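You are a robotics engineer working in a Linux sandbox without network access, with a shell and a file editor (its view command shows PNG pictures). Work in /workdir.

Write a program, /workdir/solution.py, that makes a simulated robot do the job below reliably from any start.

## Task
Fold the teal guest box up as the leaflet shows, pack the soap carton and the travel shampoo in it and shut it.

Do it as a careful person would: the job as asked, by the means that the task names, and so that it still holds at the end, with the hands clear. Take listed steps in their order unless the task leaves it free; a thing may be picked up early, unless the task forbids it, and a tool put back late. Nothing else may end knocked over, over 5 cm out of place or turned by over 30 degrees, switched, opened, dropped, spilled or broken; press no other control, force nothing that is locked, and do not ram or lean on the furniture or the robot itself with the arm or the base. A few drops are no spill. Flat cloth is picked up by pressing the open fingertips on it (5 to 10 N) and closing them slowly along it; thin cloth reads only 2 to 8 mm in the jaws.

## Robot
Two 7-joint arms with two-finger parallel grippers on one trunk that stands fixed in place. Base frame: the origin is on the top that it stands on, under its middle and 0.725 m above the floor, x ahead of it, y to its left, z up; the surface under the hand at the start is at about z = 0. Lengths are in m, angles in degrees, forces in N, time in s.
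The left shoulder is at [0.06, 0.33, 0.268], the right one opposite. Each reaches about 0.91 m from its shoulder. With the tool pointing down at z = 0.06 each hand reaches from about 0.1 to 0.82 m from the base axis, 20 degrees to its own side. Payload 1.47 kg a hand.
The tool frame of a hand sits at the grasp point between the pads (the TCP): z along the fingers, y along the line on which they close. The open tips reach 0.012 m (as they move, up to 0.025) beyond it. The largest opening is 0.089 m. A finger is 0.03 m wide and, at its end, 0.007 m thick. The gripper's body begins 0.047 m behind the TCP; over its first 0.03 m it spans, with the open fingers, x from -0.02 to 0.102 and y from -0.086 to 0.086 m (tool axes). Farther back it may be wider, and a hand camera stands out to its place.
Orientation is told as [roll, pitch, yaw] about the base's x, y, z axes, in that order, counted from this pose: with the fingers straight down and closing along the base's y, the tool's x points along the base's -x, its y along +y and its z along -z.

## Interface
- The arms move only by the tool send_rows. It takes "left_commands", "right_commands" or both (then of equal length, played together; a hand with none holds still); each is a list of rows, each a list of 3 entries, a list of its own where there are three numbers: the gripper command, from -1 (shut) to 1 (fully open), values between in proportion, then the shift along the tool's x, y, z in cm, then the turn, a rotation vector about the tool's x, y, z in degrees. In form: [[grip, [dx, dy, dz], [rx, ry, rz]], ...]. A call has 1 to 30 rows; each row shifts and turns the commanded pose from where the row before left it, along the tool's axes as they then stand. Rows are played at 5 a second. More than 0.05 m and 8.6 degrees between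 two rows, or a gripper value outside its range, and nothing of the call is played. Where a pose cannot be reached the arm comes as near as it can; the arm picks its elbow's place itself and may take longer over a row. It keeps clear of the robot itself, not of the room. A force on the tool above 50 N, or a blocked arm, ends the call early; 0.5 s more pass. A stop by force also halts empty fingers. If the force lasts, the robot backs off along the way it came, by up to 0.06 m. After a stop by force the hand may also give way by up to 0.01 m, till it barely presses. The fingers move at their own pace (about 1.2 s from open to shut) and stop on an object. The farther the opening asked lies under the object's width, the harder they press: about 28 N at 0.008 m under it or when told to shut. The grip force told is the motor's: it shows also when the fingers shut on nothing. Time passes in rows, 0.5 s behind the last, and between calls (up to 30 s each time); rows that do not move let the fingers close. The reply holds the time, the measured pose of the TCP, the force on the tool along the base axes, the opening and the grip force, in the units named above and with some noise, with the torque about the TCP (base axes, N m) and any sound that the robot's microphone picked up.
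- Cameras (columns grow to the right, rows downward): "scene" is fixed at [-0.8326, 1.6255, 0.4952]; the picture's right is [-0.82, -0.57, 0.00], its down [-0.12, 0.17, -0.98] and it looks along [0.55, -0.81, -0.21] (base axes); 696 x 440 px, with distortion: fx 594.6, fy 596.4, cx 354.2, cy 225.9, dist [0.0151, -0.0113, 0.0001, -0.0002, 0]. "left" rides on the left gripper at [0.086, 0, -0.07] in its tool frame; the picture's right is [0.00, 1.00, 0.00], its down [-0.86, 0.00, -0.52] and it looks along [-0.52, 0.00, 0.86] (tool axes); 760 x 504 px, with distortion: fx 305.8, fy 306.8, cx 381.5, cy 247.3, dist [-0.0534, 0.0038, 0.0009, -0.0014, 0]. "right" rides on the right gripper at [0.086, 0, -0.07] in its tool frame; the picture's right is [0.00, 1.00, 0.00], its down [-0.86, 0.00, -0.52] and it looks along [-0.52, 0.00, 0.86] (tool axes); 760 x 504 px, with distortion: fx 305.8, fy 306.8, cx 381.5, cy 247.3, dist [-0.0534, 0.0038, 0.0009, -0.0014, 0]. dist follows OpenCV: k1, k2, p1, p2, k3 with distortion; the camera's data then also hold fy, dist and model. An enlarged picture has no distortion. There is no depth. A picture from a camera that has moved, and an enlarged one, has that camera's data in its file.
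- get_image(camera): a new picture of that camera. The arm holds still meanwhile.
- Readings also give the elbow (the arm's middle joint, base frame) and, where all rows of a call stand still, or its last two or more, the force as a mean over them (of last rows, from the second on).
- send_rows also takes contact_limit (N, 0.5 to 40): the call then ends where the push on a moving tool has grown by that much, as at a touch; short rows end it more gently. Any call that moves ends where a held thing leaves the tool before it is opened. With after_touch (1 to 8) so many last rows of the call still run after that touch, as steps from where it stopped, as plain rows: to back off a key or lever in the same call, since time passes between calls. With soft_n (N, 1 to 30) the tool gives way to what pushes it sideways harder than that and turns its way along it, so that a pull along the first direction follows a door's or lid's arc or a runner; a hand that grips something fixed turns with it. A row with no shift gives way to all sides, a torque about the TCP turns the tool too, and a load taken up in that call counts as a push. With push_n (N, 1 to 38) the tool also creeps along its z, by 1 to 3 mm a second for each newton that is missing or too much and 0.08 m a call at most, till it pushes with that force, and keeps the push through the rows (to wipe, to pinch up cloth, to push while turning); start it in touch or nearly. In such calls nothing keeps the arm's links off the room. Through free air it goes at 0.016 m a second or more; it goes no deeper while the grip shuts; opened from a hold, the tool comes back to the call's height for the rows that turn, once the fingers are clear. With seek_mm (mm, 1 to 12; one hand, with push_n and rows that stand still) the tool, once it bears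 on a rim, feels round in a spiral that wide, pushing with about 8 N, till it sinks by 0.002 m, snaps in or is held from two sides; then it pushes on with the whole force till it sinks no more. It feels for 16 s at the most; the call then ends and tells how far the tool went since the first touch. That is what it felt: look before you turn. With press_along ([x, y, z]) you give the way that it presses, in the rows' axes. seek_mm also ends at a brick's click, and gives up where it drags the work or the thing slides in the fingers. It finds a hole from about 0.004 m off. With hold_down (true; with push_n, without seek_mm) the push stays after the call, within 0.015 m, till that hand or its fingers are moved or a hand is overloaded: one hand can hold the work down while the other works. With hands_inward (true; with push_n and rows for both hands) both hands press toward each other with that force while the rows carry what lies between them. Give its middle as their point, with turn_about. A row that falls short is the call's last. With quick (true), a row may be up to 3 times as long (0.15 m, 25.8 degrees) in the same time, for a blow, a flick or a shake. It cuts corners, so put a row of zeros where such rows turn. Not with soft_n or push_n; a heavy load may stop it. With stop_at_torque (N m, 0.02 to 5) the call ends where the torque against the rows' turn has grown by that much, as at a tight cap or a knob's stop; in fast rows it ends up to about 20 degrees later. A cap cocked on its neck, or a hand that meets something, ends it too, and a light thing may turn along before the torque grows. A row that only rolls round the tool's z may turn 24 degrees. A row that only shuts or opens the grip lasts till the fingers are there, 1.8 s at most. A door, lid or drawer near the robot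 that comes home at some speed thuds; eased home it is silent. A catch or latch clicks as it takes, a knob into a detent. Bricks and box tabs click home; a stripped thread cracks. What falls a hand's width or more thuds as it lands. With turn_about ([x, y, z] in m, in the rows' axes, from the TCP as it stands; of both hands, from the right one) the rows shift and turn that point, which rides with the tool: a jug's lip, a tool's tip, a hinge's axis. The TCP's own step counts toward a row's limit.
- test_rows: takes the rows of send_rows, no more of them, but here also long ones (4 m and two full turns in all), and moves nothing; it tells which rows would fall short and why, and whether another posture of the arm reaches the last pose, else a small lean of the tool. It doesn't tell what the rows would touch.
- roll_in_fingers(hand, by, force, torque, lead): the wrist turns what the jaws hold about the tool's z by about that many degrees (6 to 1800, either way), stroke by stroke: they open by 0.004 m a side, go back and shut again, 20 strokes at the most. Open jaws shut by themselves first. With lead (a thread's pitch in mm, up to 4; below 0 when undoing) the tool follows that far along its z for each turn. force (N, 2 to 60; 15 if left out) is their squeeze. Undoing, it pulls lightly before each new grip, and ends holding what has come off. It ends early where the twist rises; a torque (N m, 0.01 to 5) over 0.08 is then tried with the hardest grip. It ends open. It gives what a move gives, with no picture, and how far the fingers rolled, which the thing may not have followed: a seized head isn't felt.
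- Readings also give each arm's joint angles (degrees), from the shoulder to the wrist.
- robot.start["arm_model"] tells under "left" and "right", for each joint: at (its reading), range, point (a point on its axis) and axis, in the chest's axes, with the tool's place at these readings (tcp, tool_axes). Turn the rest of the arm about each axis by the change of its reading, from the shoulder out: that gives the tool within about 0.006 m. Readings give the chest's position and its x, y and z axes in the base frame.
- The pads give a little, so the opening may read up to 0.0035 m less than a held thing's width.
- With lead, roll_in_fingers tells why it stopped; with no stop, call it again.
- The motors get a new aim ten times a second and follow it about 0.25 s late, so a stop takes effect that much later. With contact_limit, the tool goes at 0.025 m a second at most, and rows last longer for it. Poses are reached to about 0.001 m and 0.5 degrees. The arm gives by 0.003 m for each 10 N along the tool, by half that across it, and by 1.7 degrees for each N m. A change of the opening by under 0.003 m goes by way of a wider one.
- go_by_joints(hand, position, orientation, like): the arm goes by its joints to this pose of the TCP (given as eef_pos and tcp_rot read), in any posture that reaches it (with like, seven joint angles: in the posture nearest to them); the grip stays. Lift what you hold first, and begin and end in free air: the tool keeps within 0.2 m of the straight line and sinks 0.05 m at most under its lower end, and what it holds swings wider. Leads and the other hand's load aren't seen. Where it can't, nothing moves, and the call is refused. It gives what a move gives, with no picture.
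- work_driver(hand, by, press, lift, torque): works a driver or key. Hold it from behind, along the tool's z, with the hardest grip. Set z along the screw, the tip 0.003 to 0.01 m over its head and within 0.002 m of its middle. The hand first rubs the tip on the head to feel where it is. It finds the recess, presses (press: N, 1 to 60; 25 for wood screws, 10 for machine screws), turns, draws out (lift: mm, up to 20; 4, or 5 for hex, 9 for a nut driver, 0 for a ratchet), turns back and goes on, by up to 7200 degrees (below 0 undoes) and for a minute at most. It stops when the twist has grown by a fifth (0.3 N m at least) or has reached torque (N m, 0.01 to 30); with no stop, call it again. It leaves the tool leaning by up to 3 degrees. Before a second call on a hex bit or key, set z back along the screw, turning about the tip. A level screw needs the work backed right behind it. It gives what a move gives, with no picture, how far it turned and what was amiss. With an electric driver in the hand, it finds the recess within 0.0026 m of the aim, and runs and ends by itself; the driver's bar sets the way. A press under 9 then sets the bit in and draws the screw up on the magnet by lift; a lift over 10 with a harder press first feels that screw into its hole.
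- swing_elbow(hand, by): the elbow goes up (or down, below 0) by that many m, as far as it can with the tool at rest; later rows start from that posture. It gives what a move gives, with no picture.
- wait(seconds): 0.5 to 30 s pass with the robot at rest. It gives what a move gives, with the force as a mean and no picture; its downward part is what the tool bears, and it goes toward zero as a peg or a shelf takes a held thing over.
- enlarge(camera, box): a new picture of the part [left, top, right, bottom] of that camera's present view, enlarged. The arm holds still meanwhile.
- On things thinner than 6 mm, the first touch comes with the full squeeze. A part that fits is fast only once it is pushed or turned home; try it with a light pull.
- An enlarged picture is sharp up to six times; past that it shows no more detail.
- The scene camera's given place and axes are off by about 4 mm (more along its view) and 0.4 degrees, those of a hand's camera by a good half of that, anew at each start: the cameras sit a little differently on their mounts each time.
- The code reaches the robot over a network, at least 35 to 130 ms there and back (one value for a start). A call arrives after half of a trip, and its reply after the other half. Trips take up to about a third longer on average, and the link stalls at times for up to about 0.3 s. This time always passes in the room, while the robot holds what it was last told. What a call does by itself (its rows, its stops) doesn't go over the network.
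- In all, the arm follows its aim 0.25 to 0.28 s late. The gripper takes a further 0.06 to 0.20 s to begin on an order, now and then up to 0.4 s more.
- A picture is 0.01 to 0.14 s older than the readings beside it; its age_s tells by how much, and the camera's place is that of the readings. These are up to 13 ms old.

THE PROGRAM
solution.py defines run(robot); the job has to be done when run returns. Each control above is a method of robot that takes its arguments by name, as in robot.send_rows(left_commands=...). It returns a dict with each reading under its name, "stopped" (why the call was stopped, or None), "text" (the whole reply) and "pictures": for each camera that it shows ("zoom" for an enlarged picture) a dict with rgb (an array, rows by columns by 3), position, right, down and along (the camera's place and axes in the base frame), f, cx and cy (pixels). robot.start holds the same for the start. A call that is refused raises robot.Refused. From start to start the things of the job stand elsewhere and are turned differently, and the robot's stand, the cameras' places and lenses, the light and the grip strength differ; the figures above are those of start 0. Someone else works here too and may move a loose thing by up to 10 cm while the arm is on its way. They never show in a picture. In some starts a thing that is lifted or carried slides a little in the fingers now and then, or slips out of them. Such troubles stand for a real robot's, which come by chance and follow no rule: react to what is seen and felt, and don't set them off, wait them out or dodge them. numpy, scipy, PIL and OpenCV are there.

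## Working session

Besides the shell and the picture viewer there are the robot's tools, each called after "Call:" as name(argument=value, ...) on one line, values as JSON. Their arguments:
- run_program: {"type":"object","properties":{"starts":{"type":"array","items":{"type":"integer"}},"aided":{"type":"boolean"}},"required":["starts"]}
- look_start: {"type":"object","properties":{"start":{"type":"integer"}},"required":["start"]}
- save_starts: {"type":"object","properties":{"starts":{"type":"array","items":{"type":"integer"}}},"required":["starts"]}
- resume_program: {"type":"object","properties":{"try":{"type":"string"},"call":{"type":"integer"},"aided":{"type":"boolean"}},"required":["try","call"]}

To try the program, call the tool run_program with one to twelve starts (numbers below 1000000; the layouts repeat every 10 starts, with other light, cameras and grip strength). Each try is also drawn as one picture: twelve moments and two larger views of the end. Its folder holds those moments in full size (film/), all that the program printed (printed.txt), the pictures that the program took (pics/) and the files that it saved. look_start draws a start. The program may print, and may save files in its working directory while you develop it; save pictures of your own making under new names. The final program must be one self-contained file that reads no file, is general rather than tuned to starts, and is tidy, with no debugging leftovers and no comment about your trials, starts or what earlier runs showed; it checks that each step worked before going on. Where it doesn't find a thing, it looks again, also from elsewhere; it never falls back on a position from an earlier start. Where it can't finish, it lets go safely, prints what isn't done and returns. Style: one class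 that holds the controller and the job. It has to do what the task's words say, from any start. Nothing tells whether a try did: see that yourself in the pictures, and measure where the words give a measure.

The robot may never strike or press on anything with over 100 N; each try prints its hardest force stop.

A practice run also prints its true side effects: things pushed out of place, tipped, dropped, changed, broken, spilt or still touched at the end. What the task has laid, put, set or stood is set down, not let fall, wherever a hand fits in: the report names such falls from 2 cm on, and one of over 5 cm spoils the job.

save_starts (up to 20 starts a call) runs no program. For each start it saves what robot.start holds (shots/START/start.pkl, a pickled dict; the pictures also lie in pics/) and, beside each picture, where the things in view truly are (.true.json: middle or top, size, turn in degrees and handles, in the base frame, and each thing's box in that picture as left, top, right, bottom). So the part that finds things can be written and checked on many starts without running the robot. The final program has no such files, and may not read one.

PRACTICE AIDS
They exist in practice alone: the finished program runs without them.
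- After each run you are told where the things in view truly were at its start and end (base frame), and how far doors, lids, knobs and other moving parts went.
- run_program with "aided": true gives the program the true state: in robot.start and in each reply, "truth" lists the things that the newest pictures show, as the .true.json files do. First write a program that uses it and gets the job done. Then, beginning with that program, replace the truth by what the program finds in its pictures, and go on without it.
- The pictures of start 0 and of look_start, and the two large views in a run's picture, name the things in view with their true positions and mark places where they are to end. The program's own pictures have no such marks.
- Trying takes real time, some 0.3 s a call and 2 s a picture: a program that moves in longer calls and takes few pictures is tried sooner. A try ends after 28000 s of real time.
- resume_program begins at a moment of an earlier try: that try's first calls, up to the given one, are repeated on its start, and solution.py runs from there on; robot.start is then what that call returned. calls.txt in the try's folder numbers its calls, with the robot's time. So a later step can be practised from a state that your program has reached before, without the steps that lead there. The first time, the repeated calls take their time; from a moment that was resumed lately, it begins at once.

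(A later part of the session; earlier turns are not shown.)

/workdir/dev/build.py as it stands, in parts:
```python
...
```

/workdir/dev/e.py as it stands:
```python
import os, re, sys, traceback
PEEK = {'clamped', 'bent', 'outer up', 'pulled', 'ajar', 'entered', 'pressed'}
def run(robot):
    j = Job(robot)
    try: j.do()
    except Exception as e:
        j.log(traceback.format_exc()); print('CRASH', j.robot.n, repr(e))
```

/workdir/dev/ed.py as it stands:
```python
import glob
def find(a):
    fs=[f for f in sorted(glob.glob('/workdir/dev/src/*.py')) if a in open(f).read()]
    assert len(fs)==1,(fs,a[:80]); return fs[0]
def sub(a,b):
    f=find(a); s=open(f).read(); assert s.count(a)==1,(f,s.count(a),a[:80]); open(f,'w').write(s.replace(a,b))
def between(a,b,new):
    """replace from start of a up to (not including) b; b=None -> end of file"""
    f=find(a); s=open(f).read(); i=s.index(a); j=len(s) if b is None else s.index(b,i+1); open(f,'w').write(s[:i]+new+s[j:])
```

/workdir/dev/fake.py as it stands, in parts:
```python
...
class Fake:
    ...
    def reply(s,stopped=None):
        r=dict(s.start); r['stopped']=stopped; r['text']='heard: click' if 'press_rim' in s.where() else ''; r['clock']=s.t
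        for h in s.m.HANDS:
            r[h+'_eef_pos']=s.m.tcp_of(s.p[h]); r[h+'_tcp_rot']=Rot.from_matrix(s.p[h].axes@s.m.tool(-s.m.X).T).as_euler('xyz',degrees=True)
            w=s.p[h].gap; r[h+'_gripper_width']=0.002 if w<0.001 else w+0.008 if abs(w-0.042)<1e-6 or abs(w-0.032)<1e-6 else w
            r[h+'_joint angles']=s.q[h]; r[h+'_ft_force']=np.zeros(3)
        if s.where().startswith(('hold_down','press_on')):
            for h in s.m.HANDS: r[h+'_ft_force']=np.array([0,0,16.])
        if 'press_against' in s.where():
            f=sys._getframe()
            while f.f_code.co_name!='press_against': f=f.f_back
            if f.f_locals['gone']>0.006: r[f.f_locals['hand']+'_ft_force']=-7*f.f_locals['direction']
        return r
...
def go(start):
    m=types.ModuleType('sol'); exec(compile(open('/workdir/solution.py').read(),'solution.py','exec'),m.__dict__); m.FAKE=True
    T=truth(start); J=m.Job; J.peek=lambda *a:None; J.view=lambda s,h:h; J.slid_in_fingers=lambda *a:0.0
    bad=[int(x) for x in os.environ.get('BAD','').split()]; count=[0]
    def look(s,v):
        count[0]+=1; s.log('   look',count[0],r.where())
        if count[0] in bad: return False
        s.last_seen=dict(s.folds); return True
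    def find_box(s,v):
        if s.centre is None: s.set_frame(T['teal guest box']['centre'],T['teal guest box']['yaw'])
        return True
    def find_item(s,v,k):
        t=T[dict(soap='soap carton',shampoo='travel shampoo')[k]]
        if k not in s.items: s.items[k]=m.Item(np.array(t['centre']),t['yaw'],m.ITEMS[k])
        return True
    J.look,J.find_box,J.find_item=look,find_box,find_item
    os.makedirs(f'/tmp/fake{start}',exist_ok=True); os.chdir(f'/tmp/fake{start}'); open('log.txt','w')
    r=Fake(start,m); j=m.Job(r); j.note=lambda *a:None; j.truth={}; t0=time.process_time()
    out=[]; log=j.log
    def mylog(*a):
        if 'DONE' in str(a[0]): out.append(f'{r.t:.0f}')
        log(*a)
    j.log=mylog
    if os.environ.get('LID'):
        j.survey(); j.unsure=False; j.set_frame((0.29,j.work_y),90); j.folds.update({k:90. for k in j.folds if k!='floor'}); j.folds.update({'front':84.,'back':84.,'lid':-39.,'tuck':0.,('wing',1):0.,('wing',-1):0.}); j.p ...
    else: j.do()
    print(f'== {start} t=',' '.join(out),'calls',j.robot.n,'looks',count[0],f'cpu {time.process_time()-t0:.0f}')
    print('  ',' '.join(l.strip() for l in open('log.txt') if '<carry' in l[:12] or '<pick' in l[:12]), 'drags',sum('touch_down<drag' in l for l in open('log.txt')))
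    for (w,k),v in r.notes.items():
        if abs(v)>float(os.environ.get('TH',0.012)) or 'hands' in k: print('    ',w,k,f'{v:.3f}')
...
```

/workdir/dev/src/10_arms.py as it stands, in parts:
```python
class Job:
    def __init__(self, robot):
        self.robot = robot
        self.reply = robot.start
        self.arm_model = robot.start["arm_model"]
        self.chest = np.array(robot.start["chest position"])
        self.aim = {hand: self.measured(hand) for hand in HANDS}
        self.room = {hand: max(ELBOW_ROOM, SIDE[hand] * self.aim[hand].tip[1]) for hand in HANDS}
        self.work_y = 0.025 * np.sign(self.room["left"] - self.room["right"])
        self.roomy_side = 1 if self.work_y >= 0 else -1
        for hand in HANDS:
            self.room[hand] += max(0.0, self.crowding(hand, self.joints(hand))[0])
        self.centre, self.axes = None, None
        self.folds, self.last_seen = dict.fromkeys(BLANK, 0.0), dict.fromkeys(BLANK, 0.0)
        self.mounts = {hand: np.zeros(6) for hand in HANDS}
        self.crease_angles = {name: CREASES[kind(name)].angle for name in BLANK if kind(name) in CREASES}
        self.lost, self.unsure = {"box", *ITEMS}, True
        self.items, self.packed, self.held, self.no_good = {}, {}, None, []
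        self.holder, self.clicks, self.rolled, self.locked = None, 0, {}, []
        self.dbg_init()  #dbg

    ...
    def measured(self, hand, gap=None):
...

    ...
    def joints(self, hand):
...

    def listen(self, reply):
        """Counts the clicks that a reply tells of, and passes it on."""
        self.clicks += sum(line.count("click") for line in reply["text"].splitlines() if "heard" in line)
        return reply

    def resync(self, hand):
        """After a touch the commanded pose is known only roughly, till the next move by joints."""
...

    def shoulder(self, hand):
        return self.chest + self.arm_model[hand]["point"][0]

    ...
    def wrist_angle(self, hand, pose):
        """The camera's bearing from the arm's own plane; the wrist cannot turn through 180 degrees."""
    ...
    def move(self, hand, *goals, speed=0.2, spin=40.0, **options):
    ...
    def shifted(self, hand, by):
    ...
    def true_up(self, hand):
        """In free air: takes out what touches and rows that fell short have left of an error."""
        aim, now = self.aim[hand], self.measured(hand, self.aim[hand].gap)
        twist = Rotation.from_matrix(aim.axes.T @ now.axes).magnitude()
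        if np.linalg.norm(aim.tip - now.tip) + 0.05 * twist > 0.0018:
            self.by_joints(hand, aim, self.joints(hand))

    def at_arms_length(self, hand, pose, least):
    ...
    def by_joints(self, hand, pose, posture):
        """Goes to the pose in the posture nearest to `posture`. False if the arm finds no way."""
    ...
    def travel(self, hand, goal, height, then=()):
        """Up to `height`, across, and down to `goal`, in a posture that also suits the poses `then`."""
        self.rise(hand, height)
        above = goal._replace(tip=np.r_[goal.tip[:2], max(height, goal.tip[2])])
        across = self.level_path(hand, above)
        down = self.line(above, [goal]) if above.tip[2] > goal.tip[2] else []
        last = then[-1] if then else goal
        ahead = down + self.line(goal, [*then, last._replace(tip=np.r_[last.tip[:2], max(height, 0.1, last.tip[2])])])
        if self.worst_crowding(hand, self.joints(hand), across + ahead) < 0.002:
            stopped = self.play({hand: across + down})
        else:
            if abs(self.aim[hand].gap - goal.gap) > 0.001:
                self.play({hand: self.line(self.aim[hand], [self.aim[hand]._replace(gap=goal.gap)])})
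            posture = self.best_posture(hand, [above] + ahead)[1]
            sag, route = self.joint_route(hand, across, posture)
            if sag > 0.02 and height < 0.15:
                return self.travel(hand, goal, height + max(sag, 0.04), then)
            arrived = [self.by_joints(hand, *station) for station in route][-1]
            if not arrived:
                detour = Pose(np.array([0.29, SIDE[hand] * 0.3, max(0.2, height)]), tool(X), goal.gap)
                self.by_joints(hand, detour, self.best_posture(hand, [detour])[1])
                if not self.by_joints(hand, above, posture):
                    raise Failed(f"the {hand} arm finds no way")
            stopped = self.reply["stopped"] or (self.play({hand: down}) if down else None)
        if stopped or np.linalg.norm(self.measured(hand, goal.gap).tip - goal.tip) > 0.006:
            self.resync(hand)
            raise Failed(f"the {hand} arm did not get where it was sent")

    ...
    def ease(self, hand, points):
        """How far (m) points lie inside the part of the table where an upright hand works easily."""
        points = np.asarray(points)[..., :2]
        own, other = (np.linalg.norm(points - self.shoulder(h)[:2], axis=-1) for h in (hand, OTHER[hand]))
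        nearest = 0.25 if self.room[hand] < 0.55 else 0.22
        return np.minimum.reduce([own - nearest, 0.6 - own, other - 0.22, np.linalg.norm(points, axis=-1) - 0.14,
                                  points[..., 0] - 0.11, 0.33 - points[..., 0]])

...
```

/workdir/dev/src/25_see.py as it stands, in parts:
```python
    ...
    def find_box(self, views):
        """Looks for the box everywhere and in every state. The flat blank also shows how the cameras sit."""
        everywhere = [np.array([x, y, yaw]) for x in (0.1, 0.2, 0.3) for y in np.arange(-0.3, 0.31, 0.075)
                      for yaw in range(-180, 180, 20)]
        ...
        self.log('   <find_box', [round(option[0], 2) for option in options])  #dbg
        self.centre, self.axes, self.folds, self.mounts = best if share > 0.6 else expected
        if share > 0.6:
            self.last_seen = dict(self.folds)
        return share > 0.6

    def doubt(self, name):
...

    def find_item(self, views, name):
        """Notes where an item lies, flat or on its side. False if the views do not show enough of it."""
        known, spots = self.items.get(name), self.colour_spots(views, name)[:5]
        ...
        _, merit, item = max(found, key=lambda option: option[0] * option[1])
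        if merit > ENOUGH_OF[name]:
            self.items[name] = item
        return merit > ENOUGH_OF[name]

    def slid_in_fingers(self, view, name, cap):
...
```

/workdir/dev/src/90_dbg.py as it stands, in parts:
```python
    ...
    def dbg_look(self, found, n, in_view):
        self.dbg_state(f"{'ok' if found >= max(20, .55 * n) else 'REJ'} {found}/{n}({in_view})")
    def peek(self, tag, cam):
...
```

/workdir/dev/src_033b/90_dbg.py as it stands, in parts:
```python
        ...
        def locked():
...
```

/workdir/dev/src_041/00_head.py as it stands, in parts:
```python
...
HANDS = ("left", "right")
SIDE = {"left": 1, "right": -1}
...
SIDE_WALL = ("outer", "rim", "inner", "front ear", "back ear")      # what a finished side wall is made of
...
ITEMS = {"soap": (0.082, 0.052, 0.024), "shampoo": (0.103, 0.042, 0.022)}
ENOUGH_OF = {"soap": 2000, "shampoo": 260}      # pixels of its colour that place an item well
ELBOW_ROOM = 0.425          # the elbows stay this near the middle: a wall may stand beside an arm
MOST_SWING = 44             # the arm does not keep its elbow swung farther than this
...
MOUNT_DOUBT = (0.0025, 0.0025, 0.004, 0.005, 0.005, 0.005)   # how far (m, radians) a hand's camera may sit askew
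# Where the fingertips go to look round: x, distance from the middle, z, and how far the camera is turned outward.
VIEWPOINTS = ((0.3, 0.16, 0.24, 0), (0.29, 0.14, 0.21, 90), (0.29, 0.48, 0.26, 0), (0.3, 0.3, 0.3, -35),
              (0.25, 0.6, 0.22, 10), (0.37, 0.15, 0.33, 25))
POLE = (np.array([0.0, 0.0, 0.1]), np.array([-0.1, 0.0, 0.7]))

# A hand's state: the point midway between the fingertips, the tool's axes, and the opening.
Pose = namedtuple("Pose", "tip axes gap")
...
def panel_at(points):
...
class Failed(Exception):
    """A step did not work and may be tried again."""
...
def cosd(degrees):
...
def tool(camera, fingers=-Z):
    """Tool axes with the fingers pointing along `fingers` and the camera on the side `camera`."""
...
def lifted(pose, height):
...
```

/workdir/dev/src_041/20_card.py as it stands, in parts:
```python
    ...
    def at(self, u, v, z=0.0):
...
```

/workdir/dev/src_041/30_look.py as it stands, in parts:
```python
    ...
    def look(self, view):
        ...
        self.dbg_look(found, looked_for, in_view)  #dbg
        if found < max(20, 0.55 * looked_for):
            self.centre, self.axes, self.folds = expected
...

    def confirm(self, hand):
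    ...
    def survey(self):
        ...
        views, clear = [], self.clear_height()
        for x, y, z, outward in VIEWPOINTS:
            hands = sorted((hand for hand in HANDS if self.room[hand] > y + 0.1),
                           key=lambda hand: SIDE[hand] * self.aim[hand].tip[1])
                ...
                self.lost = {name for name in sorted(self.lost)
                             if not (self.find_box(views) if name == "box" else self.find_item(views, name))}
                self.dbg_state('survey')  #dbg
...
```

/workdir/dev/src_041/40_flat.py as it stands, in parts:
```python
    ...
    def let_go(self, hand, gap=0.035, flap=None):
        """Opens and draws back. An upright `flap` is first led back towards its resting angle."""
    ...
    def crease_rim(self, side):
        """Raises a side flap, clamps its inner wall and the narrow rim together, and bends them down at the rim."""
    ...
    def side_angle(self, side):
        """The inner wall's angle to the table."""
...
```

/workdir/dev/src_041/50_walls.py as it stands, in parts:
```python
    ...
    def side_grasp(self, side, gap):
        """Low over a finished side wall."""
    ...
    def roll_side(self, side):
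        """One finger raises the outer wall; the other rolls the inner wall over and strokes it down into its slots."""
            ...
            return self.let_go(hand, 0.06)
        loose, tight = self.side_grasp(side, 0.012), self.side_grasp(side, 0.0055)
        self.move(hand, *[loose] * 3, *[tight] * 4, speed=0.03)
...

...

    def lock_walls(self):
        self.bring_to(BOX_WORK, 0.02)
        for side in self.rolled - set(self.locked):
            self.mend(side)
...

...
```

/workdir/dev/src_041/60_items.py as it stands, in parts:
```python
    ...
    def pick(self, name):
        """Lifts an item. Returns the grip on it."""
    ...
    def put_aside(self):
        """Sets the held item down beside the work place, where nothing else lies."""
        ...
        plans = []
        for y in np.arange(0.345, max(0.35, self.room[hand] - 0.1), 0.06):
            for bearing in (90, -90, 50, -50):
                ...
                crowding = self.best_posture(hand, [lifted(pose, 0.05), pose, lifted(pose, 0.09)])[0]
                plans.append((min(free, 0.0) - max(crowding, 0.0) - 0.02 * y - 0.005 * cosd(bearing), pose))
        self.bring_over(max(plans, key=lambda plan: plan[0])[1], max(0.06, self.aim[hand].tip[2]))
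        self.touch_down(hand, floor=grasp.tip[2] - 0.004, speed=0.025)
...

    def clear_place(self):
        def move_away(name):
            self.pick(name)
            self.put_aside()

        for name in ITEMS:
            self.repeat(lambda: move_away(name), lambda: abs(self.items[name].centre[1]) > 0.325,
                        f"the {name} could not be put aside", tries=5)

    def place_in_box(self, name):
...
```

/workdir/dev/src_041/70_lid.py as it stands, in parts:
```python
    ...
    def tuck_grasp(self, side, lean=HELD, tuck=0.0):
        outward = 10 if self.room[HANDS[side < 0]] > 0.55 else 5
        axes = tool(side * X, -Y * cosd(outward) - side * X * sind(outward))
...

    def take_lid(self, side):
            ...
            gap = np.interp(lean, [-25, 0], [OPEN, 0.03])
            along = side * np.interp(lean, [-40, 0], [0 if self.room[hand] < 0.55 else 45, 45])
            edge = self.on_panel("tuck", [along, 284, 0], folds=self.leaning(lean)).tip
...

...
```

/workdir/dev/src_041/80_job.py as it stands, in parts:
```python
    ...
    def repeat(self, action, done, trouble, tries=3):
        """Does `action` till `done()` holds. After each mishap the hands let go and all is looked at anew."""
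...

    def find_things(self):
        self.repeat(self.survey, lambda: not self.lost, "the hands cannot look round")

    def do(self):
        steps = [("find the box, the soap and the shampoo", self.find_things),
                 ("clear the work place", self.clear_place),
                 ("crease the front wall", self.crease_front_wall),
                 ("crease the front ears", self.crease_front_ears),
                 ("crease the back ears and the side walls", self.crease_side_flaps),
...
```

```bash
cd /workdir/dev; python3 - <<'EOF'
from ed import *
# thresholds
sub("""        if found < max(20, 0.55 * looked_for):""","""        if found < max(18, GOOD_FIT * looked_for):""")
sub("""        self.centre, self.axes, self.folds, self.mounts = best if share > 0.6 else expected
        if share > 0.6:
            self.last_seen = dict(self.folds)
        return share > 0.6
""","""        self.centre, self.axes, self.folds, self.mounts = best if share > GOOD_FIT else expected
        if share > GOOD_FIT:
            self.last_seen = dict(self.folds)
        return share > GOOD_FIT
""")
sub("""ELBOW_ROOM = 0.425 ""","""GOOD_FIT = 0.67             # the share of the box's outline that a view must bear out
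ELBOW_ROOM = 0.425 """)
sub("found >= max(20, .55 * n)","found >= max(18, GOOD_FIT * n)")
# travel tolerance
sub("""        if stopped or np.linalg.norm(self.measured(hand, goal.gap).tip - goal.tip) > 0.006:
            self.resync(hand)
""","""        if not stopped and 0.004 < self.off_aim(hand) < 0.015:
            self.true_up(hand)
        if stopped or self.off_aim(hand) > 0.006:
            self.resync(hand)
""")
sub("""    def listen(self, reply):""","""    def off_aim(self, hand):
        return np.linalg.norm(self.measured(hand, self.aim[hand].gap).tip - self.aim[hand].tip)

    def listen(self, reply):""")
sub("""        aim, now = self.aim[hand], self.measured(hand, self.aim[hand].gap)
        twist = Rotation.from_matrix(aim.axes.T @ now.axes).magnitude()
        if np.linalg.norm(aim.tip - now.tip) + 0.05 * twist > 0.0018:
            self.by_joints(hand, aim, self.joints(hand))
""","""        twist = Rotation.from_matrix(self.aim[hand].axes.T @ self.measured(hand).axes).magnitude()
        if self.off_aim(hand) + 0.05 * twist > 0.0018:
            self.by_joints(hand, self.aim[hand], self.joints(hand))
""")
# room
sub("""        self.work_y = 0.025 * np.sign(self.room["left"] - self.room["right"])
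        self.roomy_side = 1 if self.work_y >= 0 else -1
""","""        self.work_y, self.roomy_side = 0.0, 1
""")
sub("""    def find_things(self):
        self.repeat(self.survey, lambda: not self.lost, "the hands cannot look round")
""","""    def find_things(self):
        \"\"\"Finds all things, and chooses the work place: an arm has room as far out as it stood or a thing lies.\"\"\"
        self.repeat(self.survey, lambda: not self.lost, "the hands cannot look round")
        for hand in HANDS:
            self.room[hand] = max(self.room[hand], *(SIDE[hand] * item.centre[1] + 0.05 for item in self.items.values()))
        self.work_y = 0.025 * sum(SIDE[hand] for hand in HANDS if self.roomy(hand))
        self.roomy_side = 1 if self.work_y >= 0 else -1
""")
sub("""    def shoulder(self, hand):""","""    def roomy(self, hand):
        return self.room[hand] > 0.55

    def shoulder(self, hand):""")
sub("nearest = 0.25 if self.room[hand] < 0.55 else 0.22","nearest = 0.22 if self.roomy(hand) else 0.25")
sub("outward = 10 if self.room[HANDS[side < 0]] > 0.55 else 5","outward = 10 if self.roomy(HANDS[side < 0]) else 5")
sub("[0 if self.room[hand] < 0.55 else 45, 45]","[45 * self.roomy(hand), 45]")
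# last viewpoint
sub("""    def find_item(self, views, name):
        \"\"\"Notes where""","""    def find_item(self, views, name, share=1.0):
        \"\"\"Notes where""")
sub("""        if merit > ENOUGH_OF[name]:
            self.items[name] = item
        return merit > ENOUGH_OF[name]
""","""        if merit > share * ENOUGH_OF[name]:
            self.items[name] = item
        return merit > share * ENOUGH_OF[name]
""")
sub("""        for x, y, z, outward in VIEWPOINTS:
""","""        for x, y, z, outward, share in VIEWPOINTS:
""")
sub("self.find_box(views) if name == \"box\" else self.find_item(views, name))}","self.find_box(views) if name == \"box\" else self.find_item(views, name, share))}")
between("# Where the fingertips go to look round","POLE = ","""# Where the fingertips go to look round: x, distance from the middle, z, and how far the camera is turned outward.
# The last figure is the share of an item's pixels that will do by then.
VIEWPOINTS = ((0.3, 0.16, 0.24, 0, 1), (0.29, 0.14, 0.21, 90, 1), (0.29, 0.48, 0.26, 0, 1), (0.3, 0.3, 0.3, -35, 1),
              (0.25, 0.6, 0.22, 10, 1), (0.37, 0.15, 0.33, 25, 0.35))
""")
# put aside
sub("""                plans.append((min(free, 0.0) - max(crowding, 0.0) - 0.02 * y - 0.005 * cosd(bearing), pose))
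""","""                twist = abs(self.wrist_angle(hand, pose) - self.wrist_angle(hand, grasp))
                plans.append((min(free, 0.0) - max(crowding, 0.0) - 0.02 * y - 0.005 * cosd(bearing) - 3e-5 * twist, pose))
""")
sub("""        for y in np.arange(0.345, max(0.35, self.room[hand] - 0.1), 0.06):""","""        for y in np.arange(0.345, max(0.35, self.room[hand] - 0.1), 0.06):""")
sub("""    def clear_place(self):
        def move_away(name):
            self.pick(name)
            self.put_aside()

        for name in ITEMS:
            self.repeat(lambda: move_away(name), lambda: abs(self.items[name].centre[1]) > 0.325,
                        f"the {name} could not be put aside", tries=5)
""","""    def out_of_the_way(self, name):
        centre = self.items[name].centre
        return abs(centre[1]) > 0.325 and panel_at(1000 * (centre[None] - self.centre) @ self.axes)[0] < 0

    def clear_place(self):
        def move_away(name):
            self.pick(name)
            self.put_aside()

        for name in ITEMS:
            self.repeat(lambda: move_away(name), lambda: self.out_of_the_way(name), f"the {name} could not be put aside", 5)
""")
# walls
between("""        loose, tight = self.side_grasp(side, 0.012), self.side_grasp(side, 0.0055)""","""    def lock_walls(self):""","""        self.stroke_down(side)

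    def stroke_down(self, side):
        \"\"\"Fingers astride a rolled side wall squeeze it and draw its inner wall down.\"\"\"
        hand, loose, tight = HANDS[side < 0], self.side_grasp(side, 0.012), self.side_grasp(side, 0.0055)
        self.move(hand, *[loose] * 3, *[tight] * 4, speed=0.03)
        self.centre = self.centre + self.axes[:, 0] * (self.axes[:, 0] @ (self.measured(hand).tip - tight.tip))
        self.peek('shut', hand)  #dbg
        self.move(hand, *[loose] * 2, *[lifted(loose, 0.01)] * 2, *[lifted(tight, 0.01)] * 3, speed=0.03)
        self.move(hand, lifted(tight, -0.002), speed=0.012)
        self.peek('pulled', hand)  #dbg
        self.folds.update({(part, side): 90.0 for part in SIDE_WALL})
        self.let_go(hand, 0.03)

    def press_rim(self, side):
        \"\"\"Open fingers press a side wall's tabs home; they stay there and hold the box.\"\"\"
        hand = HANDS[side < 0]
        above = Pose(self.at(side * 88, 0, 68), tool(side * self.axes[:, 0]), 0.06)
        self.travel(hand, above, 0.08)
        self.move(hand, *[lifted(above, -0.015)] * 3, speed=0.015)
        self.peek('pressed', hand)  #dbg

    def tabs_heard(self, side):
        return self.clicks - self.rolled[side]

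    def rolled_over(self, side):
        return self.tabs_heard(side) or self.folds["outer", side] > 72 and self.side_angle(side) > 200

    def press_home(self, side):
        \"\"\"Presses on a rolled side wall, a little harder each time, till both its tabs have clicked.\"\"\"
        hand = HANDS[side < 0]
        self.press_rim(side)
        for deeper in (0.0, 0.001, 0.001, 0.0):
            if self.tabs_heard(side) < 2:
                self.move(hand, *[self.shifted(hand, -Z * deeper)] * 3)

    def note_locked(self, side):
        self.locked.append(side)
        for folds in (self.folds, self.last_seen):
            folds.update({(part, side): 90.0 for part in SIDE_WALL}, front=84.5, back=88.5)

    def lock_side(self, side):
        self.rolled[side] = self.clicks
        self.roll_side(side)
        self.confirm(HANDS[side < 0])
        if not self.rolled_over(side):
            raise Failed("a side wall did not roll over")
        self.press_home(side)
        if self.tabs_heard(side) < 2:
            raise Failed("the tabs of a side wall did not click home")
        self.note_locked(side)

    def mend(self, side):
        \"\"\"After a failed roll: a wall that stays up is stroked down and pressed again, any other has its rim creased anew.\"\"\"
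        if not self.rolled_over(side):
            self.crease_rim(side)
            del self.rolled[side]
            return
        if self.tabs_heard(side) < 2:
            astride = self.side_grasp(side, 0.035)
            self.travel(HANDS[side < 0], lifted(astride, 0.07), 0.09, then=[astride])
            self.move(HANDS[side < 0], astride, speed=0.025, contact_limit=15)
            self.stroke_down(side)
        self.press_home(side)
        self.note_locked(side)

""")
sub("for side in self.rolled - set(self.locked):","for side in set(self.rolled) - set(self.locked):")
EOF
cd /workdir; python3 dev/build.py dev/e.py; sed -i "s/r\['text'\]='heard: click' if 'press_rim' in s.where() else ''/r['text']='heard: click, click' if s.where().startswith('press_rim<press_home') else ''/" dev/fake.py; TH=0.008 python3 dev/fake.py 109 149 & TH=0.008 python3 dev/fake.py 8 7; wait
```

```text
1967 linesTraceback (most recent call last):
  File "/workdir/dev/fake.py", line 106, in <module>
    for a in sys.argv[1:]: go(int(a))
                           ~~^^^^^^^^
  File "/workdir/dev/fake.py", line 100, in go
    else: j.do()
          ~~~~^^
  File "solution.py", line 1872, in do
    steps[0][1]()
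    ~~~~~~~~~~~^^
  File "solution.py", line 1854, in find_things
    self.repeat(self.survey, lambda: not self.lost, "the hands cannot look round")
    ~~~~~~~~~~~^^^^^^^^^^^^^^^^^^^^^^^^^^^^^^^^^^^^^^^^^^^^^^^^^^^^^^^^^^^^^^^^^^^
  File "solution.py", line 1822, in repeat
    self.survey()
    ~~~~~~~~~~~^^
  File "solution.py", line 1050, in survey
    if not (self.find_box(views) if name == "box" else self.find_item(views, name, share))}
                                                       ~~~~~~~~~~~~~~^^^^^^^^^^^^^^^^^^^^
TypeError: go.<locals>.find_item() takes 3 positional arguments but 4 were given
Traceback (most recent call last):
  File "/workdir/dev/fake.py", line 106, in <module>
    for a in sys.argv[1:]: go(int(a))
                           ~~^^^^^^^^
  File "/workdir/dev/fake.py", line 100, in go
    else: j.do()
          ~~~~^^
  File "solution.py", line 1872, in do
    steps[0][1]()
    ~~~~~~~~~~~^^
  File "solution.py", line 1854, in find_things
    self.repeat(self.survey, lambda: not self.lost, "the hands cannot look round")
    ~~~~~~~~~~~^^^^^^^^^^^^^^^^^^^^^^^^^^^^^^^^^^^^^^^^^^^^^^^^^^^^^^^^^^^^^^^^^^^
  File "solution.py", line 1822, in repeat
    self.survey()
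    ~~~~~~~~~~~^^
  File "solution.py", line 1050, in survey
    if not (self.find_box(views) if name == "box" else self.find_item(views, name, share))}
                                                       ~~~~~~~~~~~~~~^^^^^^^^^^^^^^^^^^^^
TypeError: go.<locals>.find_item() takes 3 positional arguments but 4 were given
```

```bash
cd /workdir; sed -i "s/def find_item(s,v,k):/def find_item(s,v,k,share=1):/" dev/fake.py; ls shots | tr '\n' ' '; TH=0.008 python3 dev/fake.py 109 149 3 4 & TH=0.008 python3 dev/fake.py 8 7 5 6; wait
```

```text
0 1 100 109 110 111 112 113 114 115 116 118 119 120 121 122 123 124 129 137 139 149 2 3 4 5 6 7 8 9 [239 458s] press_rim<press_home<lock_side r p=[ 0. [0. 0. 0.] w=60.0 j=[ 18 -14  28 159  12  34 125]  heard: click, click
[257 495s] press_rim<press_home<lock_side l p=[0.2 [0. 0. 0.] w=60.0 j=[ 19  -7  31 152   6  33 135]  heard: click, click
The box is folded, packed and shut.
== 8 t= 17 39 156 226 394 496 565 647 675 calls 351 looks 42 cpu 12
   <pick soap left 1 15 <carry left -0.011300000000000046 21 <carry left 0.0088 4 <pick soap left 1 0 <pick shampoo right 1 30 <pick shampoo right 1 0 drags 0
     travel<fold_flap<raise_a_handle l crowd0 0.011
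     lever<fold_flap<raise_a_handle hands -dist -0.012
     fold_flap<raise_a_handle<crease_front_wall hands -dist -0.010
     sweep_front_ear<crease_front_ears<do hands -dist -0.013
     travel<pinch<raise_back l crowd1 0.011
     travel<bring_over<put_in_box l crowd0 0.009
     crease_lid_flaps<prepare_lid<do l crowd0 0.011
[194 399s] press_rim<press_home<lock_side l p=[0.2 [0. 0. 0.] w=60.0 j=[-11 -17  61 155  26  36 118]  heard: click, click
[208 431s] press_rim<press_home<lock_side r p=[ 0. [0. 0. 0.] w=60.0 j=[-25 -29  76 153  43  44 104]  heard: click, click
The box is folded, packed and shut.
== 7 t= 19 40 83 152 335 433 504 587 615 calls 302 looks 38 cpu 10
   <pick soap right 1 30 <carry left 0.0088 4 <pick soap right 1 0 <pick shampoo left 1 -15 <pick shampoo left 1 0 drags 0
     sweep_front_ear<crease_front_ears<do hands -dist -0.013
     pinch<crease_lid_flaps<prepare_lid hands -dist -0.016
     set_gap<grip_card<pinch hands -dist -0.016
     set_gap<let_go<crease_lid_flaps hands -dist -0.016
[237 460s] press_rim<press_home<lock_side r p=[ 0. [0. 0. 0.] w=60.0 j=[  3 -16  43 159  20  35 119]  heard: click, click
[255 497s] press_rim<press_home<lock_side l p=[0.2 [0. 0. 0.] w=60.0 j=[ 18  -6  32 152   6  33 135]  heard: click, click
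The box is folded, packed and shut.
== 5 t= 18 42 158 228 396 498 545 627 655 calls 330 looks 41 cpu 12
   <pick shampoo right -1 0 <carry left -0.011300000000000004 21 <carry left 0.0088 4 <pick soap right 1 0 <pick shampoo right 1 0 drags 0
     sweep_front_ear<crease_front_ears<do hands -dist -0.013
     travel<pinch<raise_back l crowd1 0.011
     crease_lid_flaps<prepare_lid<do l crowd0 0.011
[210 407s] press_rim<press_home<lock_side r p=[ 0. [0. 0. 0.] w=60.0 j=[ 18 -14  28 159  11  34 125]  heard: click, click
[228 444s] press_rim<press_home<lock_side l p=[0.2 [0. 0. 0.] w=60.0 j=[ 18  -6  32 152   6  33 135]  heard: click, click
The box is folded, packed and shut.
== 6 t= 22 42 83 160 343 445 520 602 630 calls 326 looks 38 cpu 12
   <pick soap left 1 30 <carry left 0.007600000000000001 8 <pick soap left 1 0 <pick shampoo right 1 -15 <pick shampoo right 1 0 drags 0
     fold_flap<raise_a_handle<crease_front_wall hands -dist -0.015
     sweep_front_ear<crease_front_ears<do hands -dist -0.013
     travel<pinch<raise_back l crowd1 0.010
     travel<bring_over<put_in_box l crowd0 0.008
     crease_lid_flaps<prepare_lid<do l crowd0 0.011
[225 447s] press_rim<press_home<lock_side l p=[0.2 [0. 0. 0.] w=60.0 j=[ 18 -14  28 159  12  34 125]  heard: click, click
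[243 484s] press_rim<press_home<lock_side r p=[ 0. [0. 0. 0.] w=60.0 j=[ 18  -6  32 152   6  33 135]  heard: click, click
The box is folded, packed and shut.
== 109 t= 19 44 129 199 383 485 539 621 649 calls 319 looks 43 cpu 12
   <pick soap left 1 0 <carry left 0.0082 6 <pick soap left 1 0 <pick shampoo left 1 0 drags 3
     travel<hold_down<pin_for l crowd0 0.060
     fold_flap<raise_a_handle<crease_front_wall hands -dist -0.009
     rise<travel<pinch l crowd0 0.013
     travel<park<make_room l crowd0 0.040
     travel<sweep_front_ear<crease_front_ears l crowd0 0.021
     sweep_front_ear<crease_front_ears<do hands -dist -0.013
     travel<fold_flap<crease_side_flaps l crowd0 0.054
     fold_flap<crease_side_flaps<do l crowd0 0.057
     lever<fold_flap<crease_side_flaps l crowd0 0.028
     rise<travel<crease_rim l crowd0 0.047
     travel<crease_rim<crease_side_flaps l crowd0 0.062
     crease_rim<crease_side_flaps<do l crowd0 0.065
     travel<pinch<raise_back r crowd1 0.011
     crease_lid_flaps<prepare_lid<do r crowd0 0.011
     let_go<crease_lid_flaps<prepare_lid l crowd0 0.022
     rise<travel<shut_lid l crowd0 0.026
     travel<shut_lid<close_box l crowd0 0.015
[225 447s] press_rim<press_home<lock_side l p=[0.2 [0. 0. 0.] w=60.0 j=[ 18 -14  28 159  11  34 125]  heard: click, click
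[242 483s] press_rim<press_home<lock_side r p=[ 0. [0. 0. 0.] w=60.0 j=[-31 -34  83 149  49  48 103]  heard: click, click
The box is folded, packed and shut.
== 149 t= 18 43 128 198 383 484 537 621 649 calls 320 looks 43 cpu 12
   <pick soap left 1 0 <carry left 0.0082 6 <pick soap left 1 0 <pick shampoo left 1 0 drags 3
     travel<pick<move_away l crowd0 0.022
     travel<drag<raise_a_handle l crowd0 0.035
     drag<raise_a_handle<crease_front_wall l crowd0 0.017
     travel<park<make_room l crowd0 0.131
     travel<hold_down<pin_for l crowd0 0.151
     hold_down<pin_for<fold_flap l crowd0 0.083
     touch_down<hold_down<pin_for l crowd0 0.012
     fold_flap<raise_a_handle<crease_front_wall hands -dist -0.009
     rise<carry<crease_front_ears l crowd0 0.098
     rise<travel<pinch l crowd0 0.104
     travel<pinch<carry l crowd0 0.064
     travel<sweep_front_ear<crease_front_ears l crowd0 0.112
     sweep_front_ear<crease_front_ears<do hands -dist -0.013
     sweep_front_ear<crease_front_ears<do l crowd0 0.017
     rise<sweep_front_ear<crease_front_ears l crowd0 0.070
     travel<pinch<sweep_front_ear l crowd0 0.031
     travel<fold_flap<crease_side_flaps l crowd0 0.145
     fold_flap<crease_side_flaps<do l crowd0 0.148
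     touch_down<lever<fold_flap l crowd0 0.074
     press_against<lever<fold_flap l crowd0 0.065
     lever<fold_flap<crease_side_flaps l crowd0 0.119
     rise<travel<crease_rim l crowd0 0.138
     travel<crease_rim<crease_side_flaps l crowd0 0.153
     crease_rim<crease_side_flaps<do l crowd0 0.156
     set_gap<grip_card<crease_rim l crowd0 0.080
     rise<travel<hold_down l crowd0 0.078
     travel<pinch<raise_back l crowd0 0.099
     pinch<raise_back<lock_walls l crowd0 0.081
     set_gap<grip_card<pinch l crowd0 0.036
     raise_back<lock_walls<set_up_walls l crowd0 0.036
     travel<pinch<raise_back r crowd1 0.011
     travel<roll_side<lock_side l crowd0 0.096
     roll_side<lock_side<lock_walls l crowd0 0.066
     let_go<stroke_down<roll_side l crowd0 0.008
     rise<travel<press_rim l crowd0 0.013
     travel<press_rim<press_home l crowd0 0.010
     let_go<stroke_down<roll_side r miss 0.016
     travel<pick<pack_one l crowd0 0.071
     travel<bring_over<put_in_box l crowd0 0.084
     travel<overview<crease_lid_flaps l crowd0 0.010
     travel<take_lid<crease_lid_flaps l crowd0 0.070
     take_lid<crease_lid_flaps<prepare_lid l crowd0 0.054
     set_gap<grip_card<take_lid l crowd0 0.041
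     set_gap<let_go<crease_lid_flaps l crowd0 0.079
     let_go<crease_lid_flaps<prepare_lid l crowd0 0.113
     travel<sweep_wing<crease_wing l crowd0 0.052
     sweep_wing<crease_wing<crease_lid_flaps l crowd0 0.042
     rise<sweep_wing<crease_wing l crowd0 0.037
     crease_lid_flaps<prepare_lid<do r crowd0 0.011
     travel<pinch<crease_lid_flaps l crowd0 0.037
     crease_lid_flaps<prepare_lid<do l crowd0 0.079
     rise<travel<shut_lid l crowd0 0.117
     travel<shut_lid<close_box l crowd0 0.106
     shut_lid<close_box<do l crowd0 0.059
[236 464s] press_rim<press_home<lock_side r p=[ 0. [0. 0. 0.] w=60.0 j=[  3 -16  43 159  20  35 119]  heard: click, click
[254 501s] press_rim<press_home<lock_side l p=[0.2 [0. 0. 0.] w=60.0 j=[ 18  -6  32 152   6  33 135]  heard: click, click
The box is folded, packed and shut.
== 3 t= 21 44 162 231 400 502 551 633 661 calls 331 looks 41 cpu 13
   <pick soap right -1 0 <carry left -0.011300000000000004 21 <carry left 0.0088 4 <pick soap right 1 0 <pick shampoo right 1 0 drags 0
     travel<survey<find_things l crowd0 0.008
     lever<fold_flap<raise_a_handle hands -dist -0.013
     fold_flap<raise_a_handle<crease_front_wall hands -dist -0.011
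     sweep_front_ear<crease_front_ears<do hands -dist -0.013
     travel<pinch<raise_back l crowd1 0.010
     crease_lid_flaps<prepare_lid<do l crowd0 0.011
[238 409s] press_rim<press_home<lock_side l p=[0.2 [0. 0. 0.] w=60.0 j=[ 18 -14  28 159  11  34 125]  heard: click, click
[256 446s] press_rim<press_home<lock_side r p=[ 0. [0. 0. 0.] w=60.0 j=[ 18  -6  32 152   6  33 135]  heard: click, click
The box is folded, packed and shut.
== 4 t= 20 46 85 160 345 447 516 605 633 calls 350 looks 38 cpu 12
   <pick shampoo right 1 -52 <carry left 0.007000000000000001 10 <pick soap left 1 -15 <pick soap left 1 0 <pick shampoo right 1 0 drags 0
     sweep_front_ear<crease_front_ears<do hands -dist -0.013
     travel<pinch<raise_back r crowd1 0.010
     crease_lid_flaps<prepare_lid<do r crowd0 0.011
```

```bash
cd /workdir; sed -i "s/r=Fake(start,m); j=m.Job(r);/r=Fake(start,m); j=m.Job(r); r.k.room=j.room;/" dev/fake.py; sed -i "s/^PEEK = .*/PEEK = set()/" dev/e.py; python3 dev/build.py dev/e.py; TH=0.012 python3 dev/fake.py 149 | tail -8 & BAD="22" TH=0.012 python3 dev/fake.py 0 | tail -12; wait; grep -n "look" /tmp/fake0/log.txt | tail -25
```

```text
1967 lines
[225 447s] press_rim<press_home<lock_side l p=[0.2 [0. 0. 0.] w=60.0 j=[ 18 -14  28 159  11  34 125]  heard: click, click
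[242 483s] press_rim<press_home<lock_side r p=[ 0. [0. 0. 0.] w=60.0 j=[-31 -34  83 149  49  48 103]  heard: click, click
The box is folded, packed and shut.
== 149 t= 18 43 128 198 383 484 537 621 649 calls 320 looks 43 cpu 12
   <pick soap left 1 0 <carry left 0.0082 6 <pick soap left 1 0 <pick shampoo left 1 0 drags 3
     fold_flap<raise_a_handle<crease_front_wall hands -dist -0.009
     sweep_front_ear<crease_front_ears<do hands -dist -0.013
     let_go<stroke_down<roll_side r miss 0.016
The box is folded, packed and shut.
== 0 t= 20 44 170 244 437 539 599 688 716 calls 353 looks 43 cpu 13
   <pick shampoo right 1 0 <carry left -0.011599999999999989 22 <carry left 0.0088 4 <pick soap left 1 0 <pick shampoo right 1 0 drags 1
     travel<fold_flap<raise_a_handle r crowd0 0.023
     travel<fold_flap<raise_a_handle r crowd1 0.017
     lever<fold_flap<raise_a_handle hands -dist -0.012
     fold_flap<raise_a_handle<crease_front_wall hands -dist -0.010
     fold_flap<raise_a_handle<crease_front_wall r crowd1 0.015
     rise<carry<raise_a_handle r crowd1 0.017
     rise<travel<park r crowd0 0.031
     travel<park<make_room r crowd0 0.033
     sweep_front_ear<crease_front_ears<do hands -dist -0.013
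205:   look 20 crease_rim<crease_side_flaps<do
208:   look 21 check_box<fold_flap<crease_side_flaps
228:   look 22 fold_flap<crease_side_flaps<do
229:   <186> MISHAP the box does not look as it should
244:   look 23 check_box<fold_flap<crease_side_flaps
262:   look 24 fold_flap<crease_side_flaps<do
274:   look 25 crease_rim<crease_side_flaps<do
281:   look 26 check_box<pinch<raise_back
288:   look 27 check_box<pinch<raise_back
304:   look 28 lock_side<lock_walls<set_up_walls
322:   look 29 lock_side<lock_walls<set_up_walls
331:   look 30 lock_walls<set_up_walls<do
350:   look 31 put_in_box<pack_one<pack
355:   look 32 release<put_in_box<pack_one
373:   look 33 put_in_box<pack_one<pack
378:   look 34 release<put_in_box<pack_one
386:   look 35 overview<crease_lid_flaps<prepare_lid
395:   look 36 sweep_wing<crease_wing<crease_lid_flaps
400:   look 37 check_box<pinch<crease_lid_flaps
409:   look 38 sweep_wing<crease_wing<crease_lid_flaps
412:   look 39 check_box<pinch<crease_lid_flaps
426:   look 40 crease_lid_flaps<prepare_lid<do
430:   look 41 check_box<shut_lid<close_box
435:   look 42 shut_lid<close_box<do
442:   look 43 shut_lid<close_box<do
```

```bash
cd /workdir; cat /tmp/badrun.sh; grep -c CROWD runs/041_*/log.txt; grep -h CROWD runs/041_start10[0-7]/log.txt | sed 's/b=.*CROWD/CROWD/' | cut -c1-170 | head -20;  BAD="27" TH=0.012 python3 dev/fake.py 1 | tail -8 & BAD="28" TH=0.012 python3 dev/fake.py 2 | tail -8; wait; grep -h -A22 MISHAP /tmp/fake2/log.txt | cut -c1-110
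```

```text
#!/bin/bash
# $1 start, rest: bad looks
s=$1; shift
for b in "$@"; do
  out=$(BAD="$b" TH=0.02 python3 /workdir/dev/fake.py $s 2>&1)
  echo "bad $b [$(grep "look ${b%% *} " /tmp/fake$s/log.txt | cut -c9-70)] $(echo "$out" | grep -E "^==|Stopped|Error|Trace" | cut -c1-170 | tr '\n' ' ') $(echo "$out" | grep -E "^     " | grep -v -E "sweep_front_ear<|hands -dist -0.01[0-9]|bring_over l" | tr -s ' ' | tr '\n' ';' | cut -c1-260)"
done
runs/041_start100/log.txt:7
runs/041_start101/log.txt:0
runs/041_start102/log.txt:8
runs/041_start103/log.txt:2
runs/041_start104/log.txt:5
runs/041_start105/log.txt:3
runs/041_start106/log.txt:3
runs/041_start107/log.txt:0
runs/041_start108/log.txt:5
runs/041_start109/log.txt:0
runs/041_start117/log.txt:0
runs/041_start127/log.txt:0
[17 30s] by_joints<travel<pick r p=[ 0.197 -0.112  0.1  ] CROWD0=0.019 j=[  17  -45   44  165   36   57 -149] 
[18 31s] travel<pick<move_away r p=[ 0.196 -0.112  0.093] CROWD0=0.017 j=[  17  -44   45  166   37   55 -149] 
[23 38s] pick<move_away<repeat r p=[ 0.195 -0.11   0.062] CROWD0=0.005 j=[  18  -38   48  167   38   48 -148] 
[24 38s] by_joints<true_up<rise r p=[ 0.195 -0.11   0.061] CROWD0=0.010 j=[  20  -37   46  168   36   46 -147] 
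[241 394s] fold_flap<crease_once<step r p=[ 0.204 -0.134  0.075] CROWD0=0.014 j=[ 15 -42  42 168  36  54 114] 
[291 482s] by_joints<travel<pinch r p=[ 0.212 -0.06   0.095] CROWD1=0.007 j=[ 21 -42  58 163  28  40  52] 
[419 704s] crease_lid_flaps<repeat<prepare_lid r p=[ 0.223 -0.029  0.202] CROWD0=0.005 j=[ 12 -44  44 146  32  65 125] 
[18 26s] by_joints<travel<pick r p=[ 0.165 -0.148  0.099] CROWD0=0.014 j=[ 18 -46  50 162  27  68 132] 
[19 26s] travel<pick<move_away r p=[ 0.164 -0.148  0.084] CROWD0=0.005 j=[ 18 -43  53 164  28  64 132] 
[24 33s] pick<move_away<repeat r p=[ 0.165 -0.158  0.054] CROWD0=0.018 j=[ 27 -34  44 167  20  55 140] 
[25 34s] rise<travel<bring_over r p=[ 0.165 -0.158  0.059] CROWD0=0.022 j=[ 28 -35  43 167  20  56 140] 
[55 93s] fold_flap<crease_once<raise_a_handle l p=[0.158 0.183 0.011] CROWD8=0.015 j=[ 80 -45 -61 180 -43  44  85] 
[195 320s] fold_flap<crease_once<step r p=[ 0.208 -0.141  0.076] CROWD0=0.015 j=[ 15 -42  40 168  35  54 112] 
[196 320s] by_joints<true_up<fold_flap r p=[ 0.208 -0.138  0.076] CROWD0=0.013 j=[ 14 -42  41 167  35  54 112] 
[393 636s] crease_lid_flaps<repeat<prepare_lid r p=[ 0.218 -0.027  0.201] CROWD0=0.007 j=[ 12 -44  44 146  32  65 123] 
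[204 312s] fold_flap<crease_once<step l p=[0.2   0.139 0.077] CROWD0=0.011 j=[ 13 -42  42 167  37  57 113] 
[300 479s] by_joints<travel<pinch l p=[0.211 0.065 0.095] CROWD1=0.011 j=[ 22 -43  57 164  27  41  54] 
[49 40s] pick<move_away<repeat r p=[ 0.105 -0.212  0.015] CROWD8=0.006 j=[-71 -41 101 160  56  90 161] 
[229 338s] fold_flap<crease_once<step r p=[ 0.206 -0.139  0.074] CROWD0=0.010 j=[ 14 -41  41 167  36  55 112] 
[230 339s] by_joints<true_up<fold_flap r p=[ 0.205 -0.14   0.076] CROWD0=0.011 j=[ 14 -42  41 167  36  56 112] 
== 1 t= 16 40 93 162 349 451 508 590 618 calls 310 looks 39 cpu 12
   <pick soap left -1 0 <carry left 0.0085 5 <pick soap left 1 0 <pick shampoo left 1 0 drags 1
     travel<hold_down<pin_for hands -dist -0.015
     fold_flap<raise_a_handle<crease_front_wall hands -dist -0.009
     sweep_front_ear<crease_front_ears<do hands -dist -0.013
     travel<fold_flap<crease_side_flaps l dip 0.020
     rise<travel<travel l crowd9 0.012
     travel<travel<bring_over l dip 0.123
The box is folded, packed and shut.
== 2 t= 16 38 87 160 344 446 521 603 631 calls 321 looks 38 cpu 12
   <pick soap right 1 -15 <carry left 0.0085 5 <pick soap right 1 0 <pick shampoo left 1 30 <pick shampoo left 1 0 drags 0
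     travel<pick<move_away r crowd0 0.013
     travel<hold_down<pin_for r crowd0 0.026
     fold_flap<raise_a_handle<crease_front_wall l crowd8 0.016
     fold_flap<raise_a_handle<crease_front_wall hands -dist -0.008
     sweep_front_ear<crease_front_ears<do hands -dist -0.013
```

```bash
cd /workdir; grep -n -B8 -A8 "travel<travel\|<route.*, .*, .*, " /tmp/fake1/log.txt | sed 's/ b=.*j=/ j=/' | cut -c1-150 | tail -40; grep -c MISHAP /tmp/fake2/log.txt /tmp/fake1/log.txt; grep -n "look 2[5-9]" /tmp/fake2/log.txt
```

```text
307-   <way shampoo ('left', 1, 0) 0.031
308-   <pick shampoo left 1 0
309-[250 486s] travel<pick<pack_one l p=[0.102 0.669 0.091] j=[-25 -25 -59 151 -30  46  52] 
310-[251 488s] pick<pack_one<repeat l p=[0.102 0.669 0.056] j=[-20 -17 -67 153 -27  37  49] 
311-[252 490s] pick<pack_one<repeat l p=[0.102 0.669 0.011] j=[  24   -3 -109  155   -8   24   35] 
312-[253 492s] set_gap<pick<pack_one l p=[0.102 0.669 0.011] j=[  23    1 -106  155    1   25   28] 
313-[254 493s] pick<pack_one<repeat l p=[0.102 0.669 0.061] j=[  35   21 -115  153   30   40    7] 
314-[255 494s] rise<travel<bring_over l p=[0.102 0.669 0.09 ] j=[  39   26 -120  151   31   48    5] 
315:   <route left [0.075, 0.08, 0.081, 0.099, 0.082, 0.082, 0.083, 0.097, 0.084, 0.086]
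316:[256 495s] rise<travel<travel l p=[0.102 0.669 0.172] j=[  43   36 -131  143   29   65    4] 
317:   <route left [0.122, 0.119, 0.121, 0.134, 0.122, 0.126, 0.127, 0.131, 0.124, 0.129]
318:[257 498s] by_joints<travel<travel l p=[0.324 0.354 0.182] j=[ 33 -50 -33 154 -25  72  77] 
319:[258 500s] by_joints<travel<travel l p=[ 0.288 -0.009  0.172] j=[ 56  -9   0 133   0  57  56] 
320:[259 501s] travel<travel<bring_over l p=[ 0.288 -0.009  0.09 ] j=[ 56  -2   0 139   0  42  56] 
321-   look 29 put_in_box<pack_one<pack
322-[260 502s] put_in_box<pack_one<repeat l p=[ 0.288 -0.009  0.083] j=[ 56  -1   0 140   0  41  56] 
323-[261 506s] touch_down<put_in_box<pack_one l p=[ 0.288 -0.009  0.009] j=[ 56  10   0 142   0  28  56] 
324-[262 507s] set_gap<release<put_in_box l p=[ 0.288 -0.009  0.009] j=[ 56  11   0 142   0  28  56] 
325-[263 508s] rise<release<put_in_box l p=[ 0.288 -0.009  0.1  ] j=[ 56  -3   0 139   0  44  56] 
326-   look 30 release<put_in_box<pack_one
327-   <263> DONE pack the soap and the shampoo
328-[264 510s] rise<travel<overview l p=[ 0.288 -0.009  0.25 ] j=[ 56 -13   0 123   0  70  56] 
/tmp/fake2/log.txt:0
/tmp/fake1/log.txt:0
293:   look 25 put_in_box<pack_one<pack
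298:   look 26 release<put_in_box<pack_one
323:   look 27 release<put_aside<pack_one
339:   look 28 put_in_box<pack_one<pack
344:   look 29 release<put_in_box<pack_one
```

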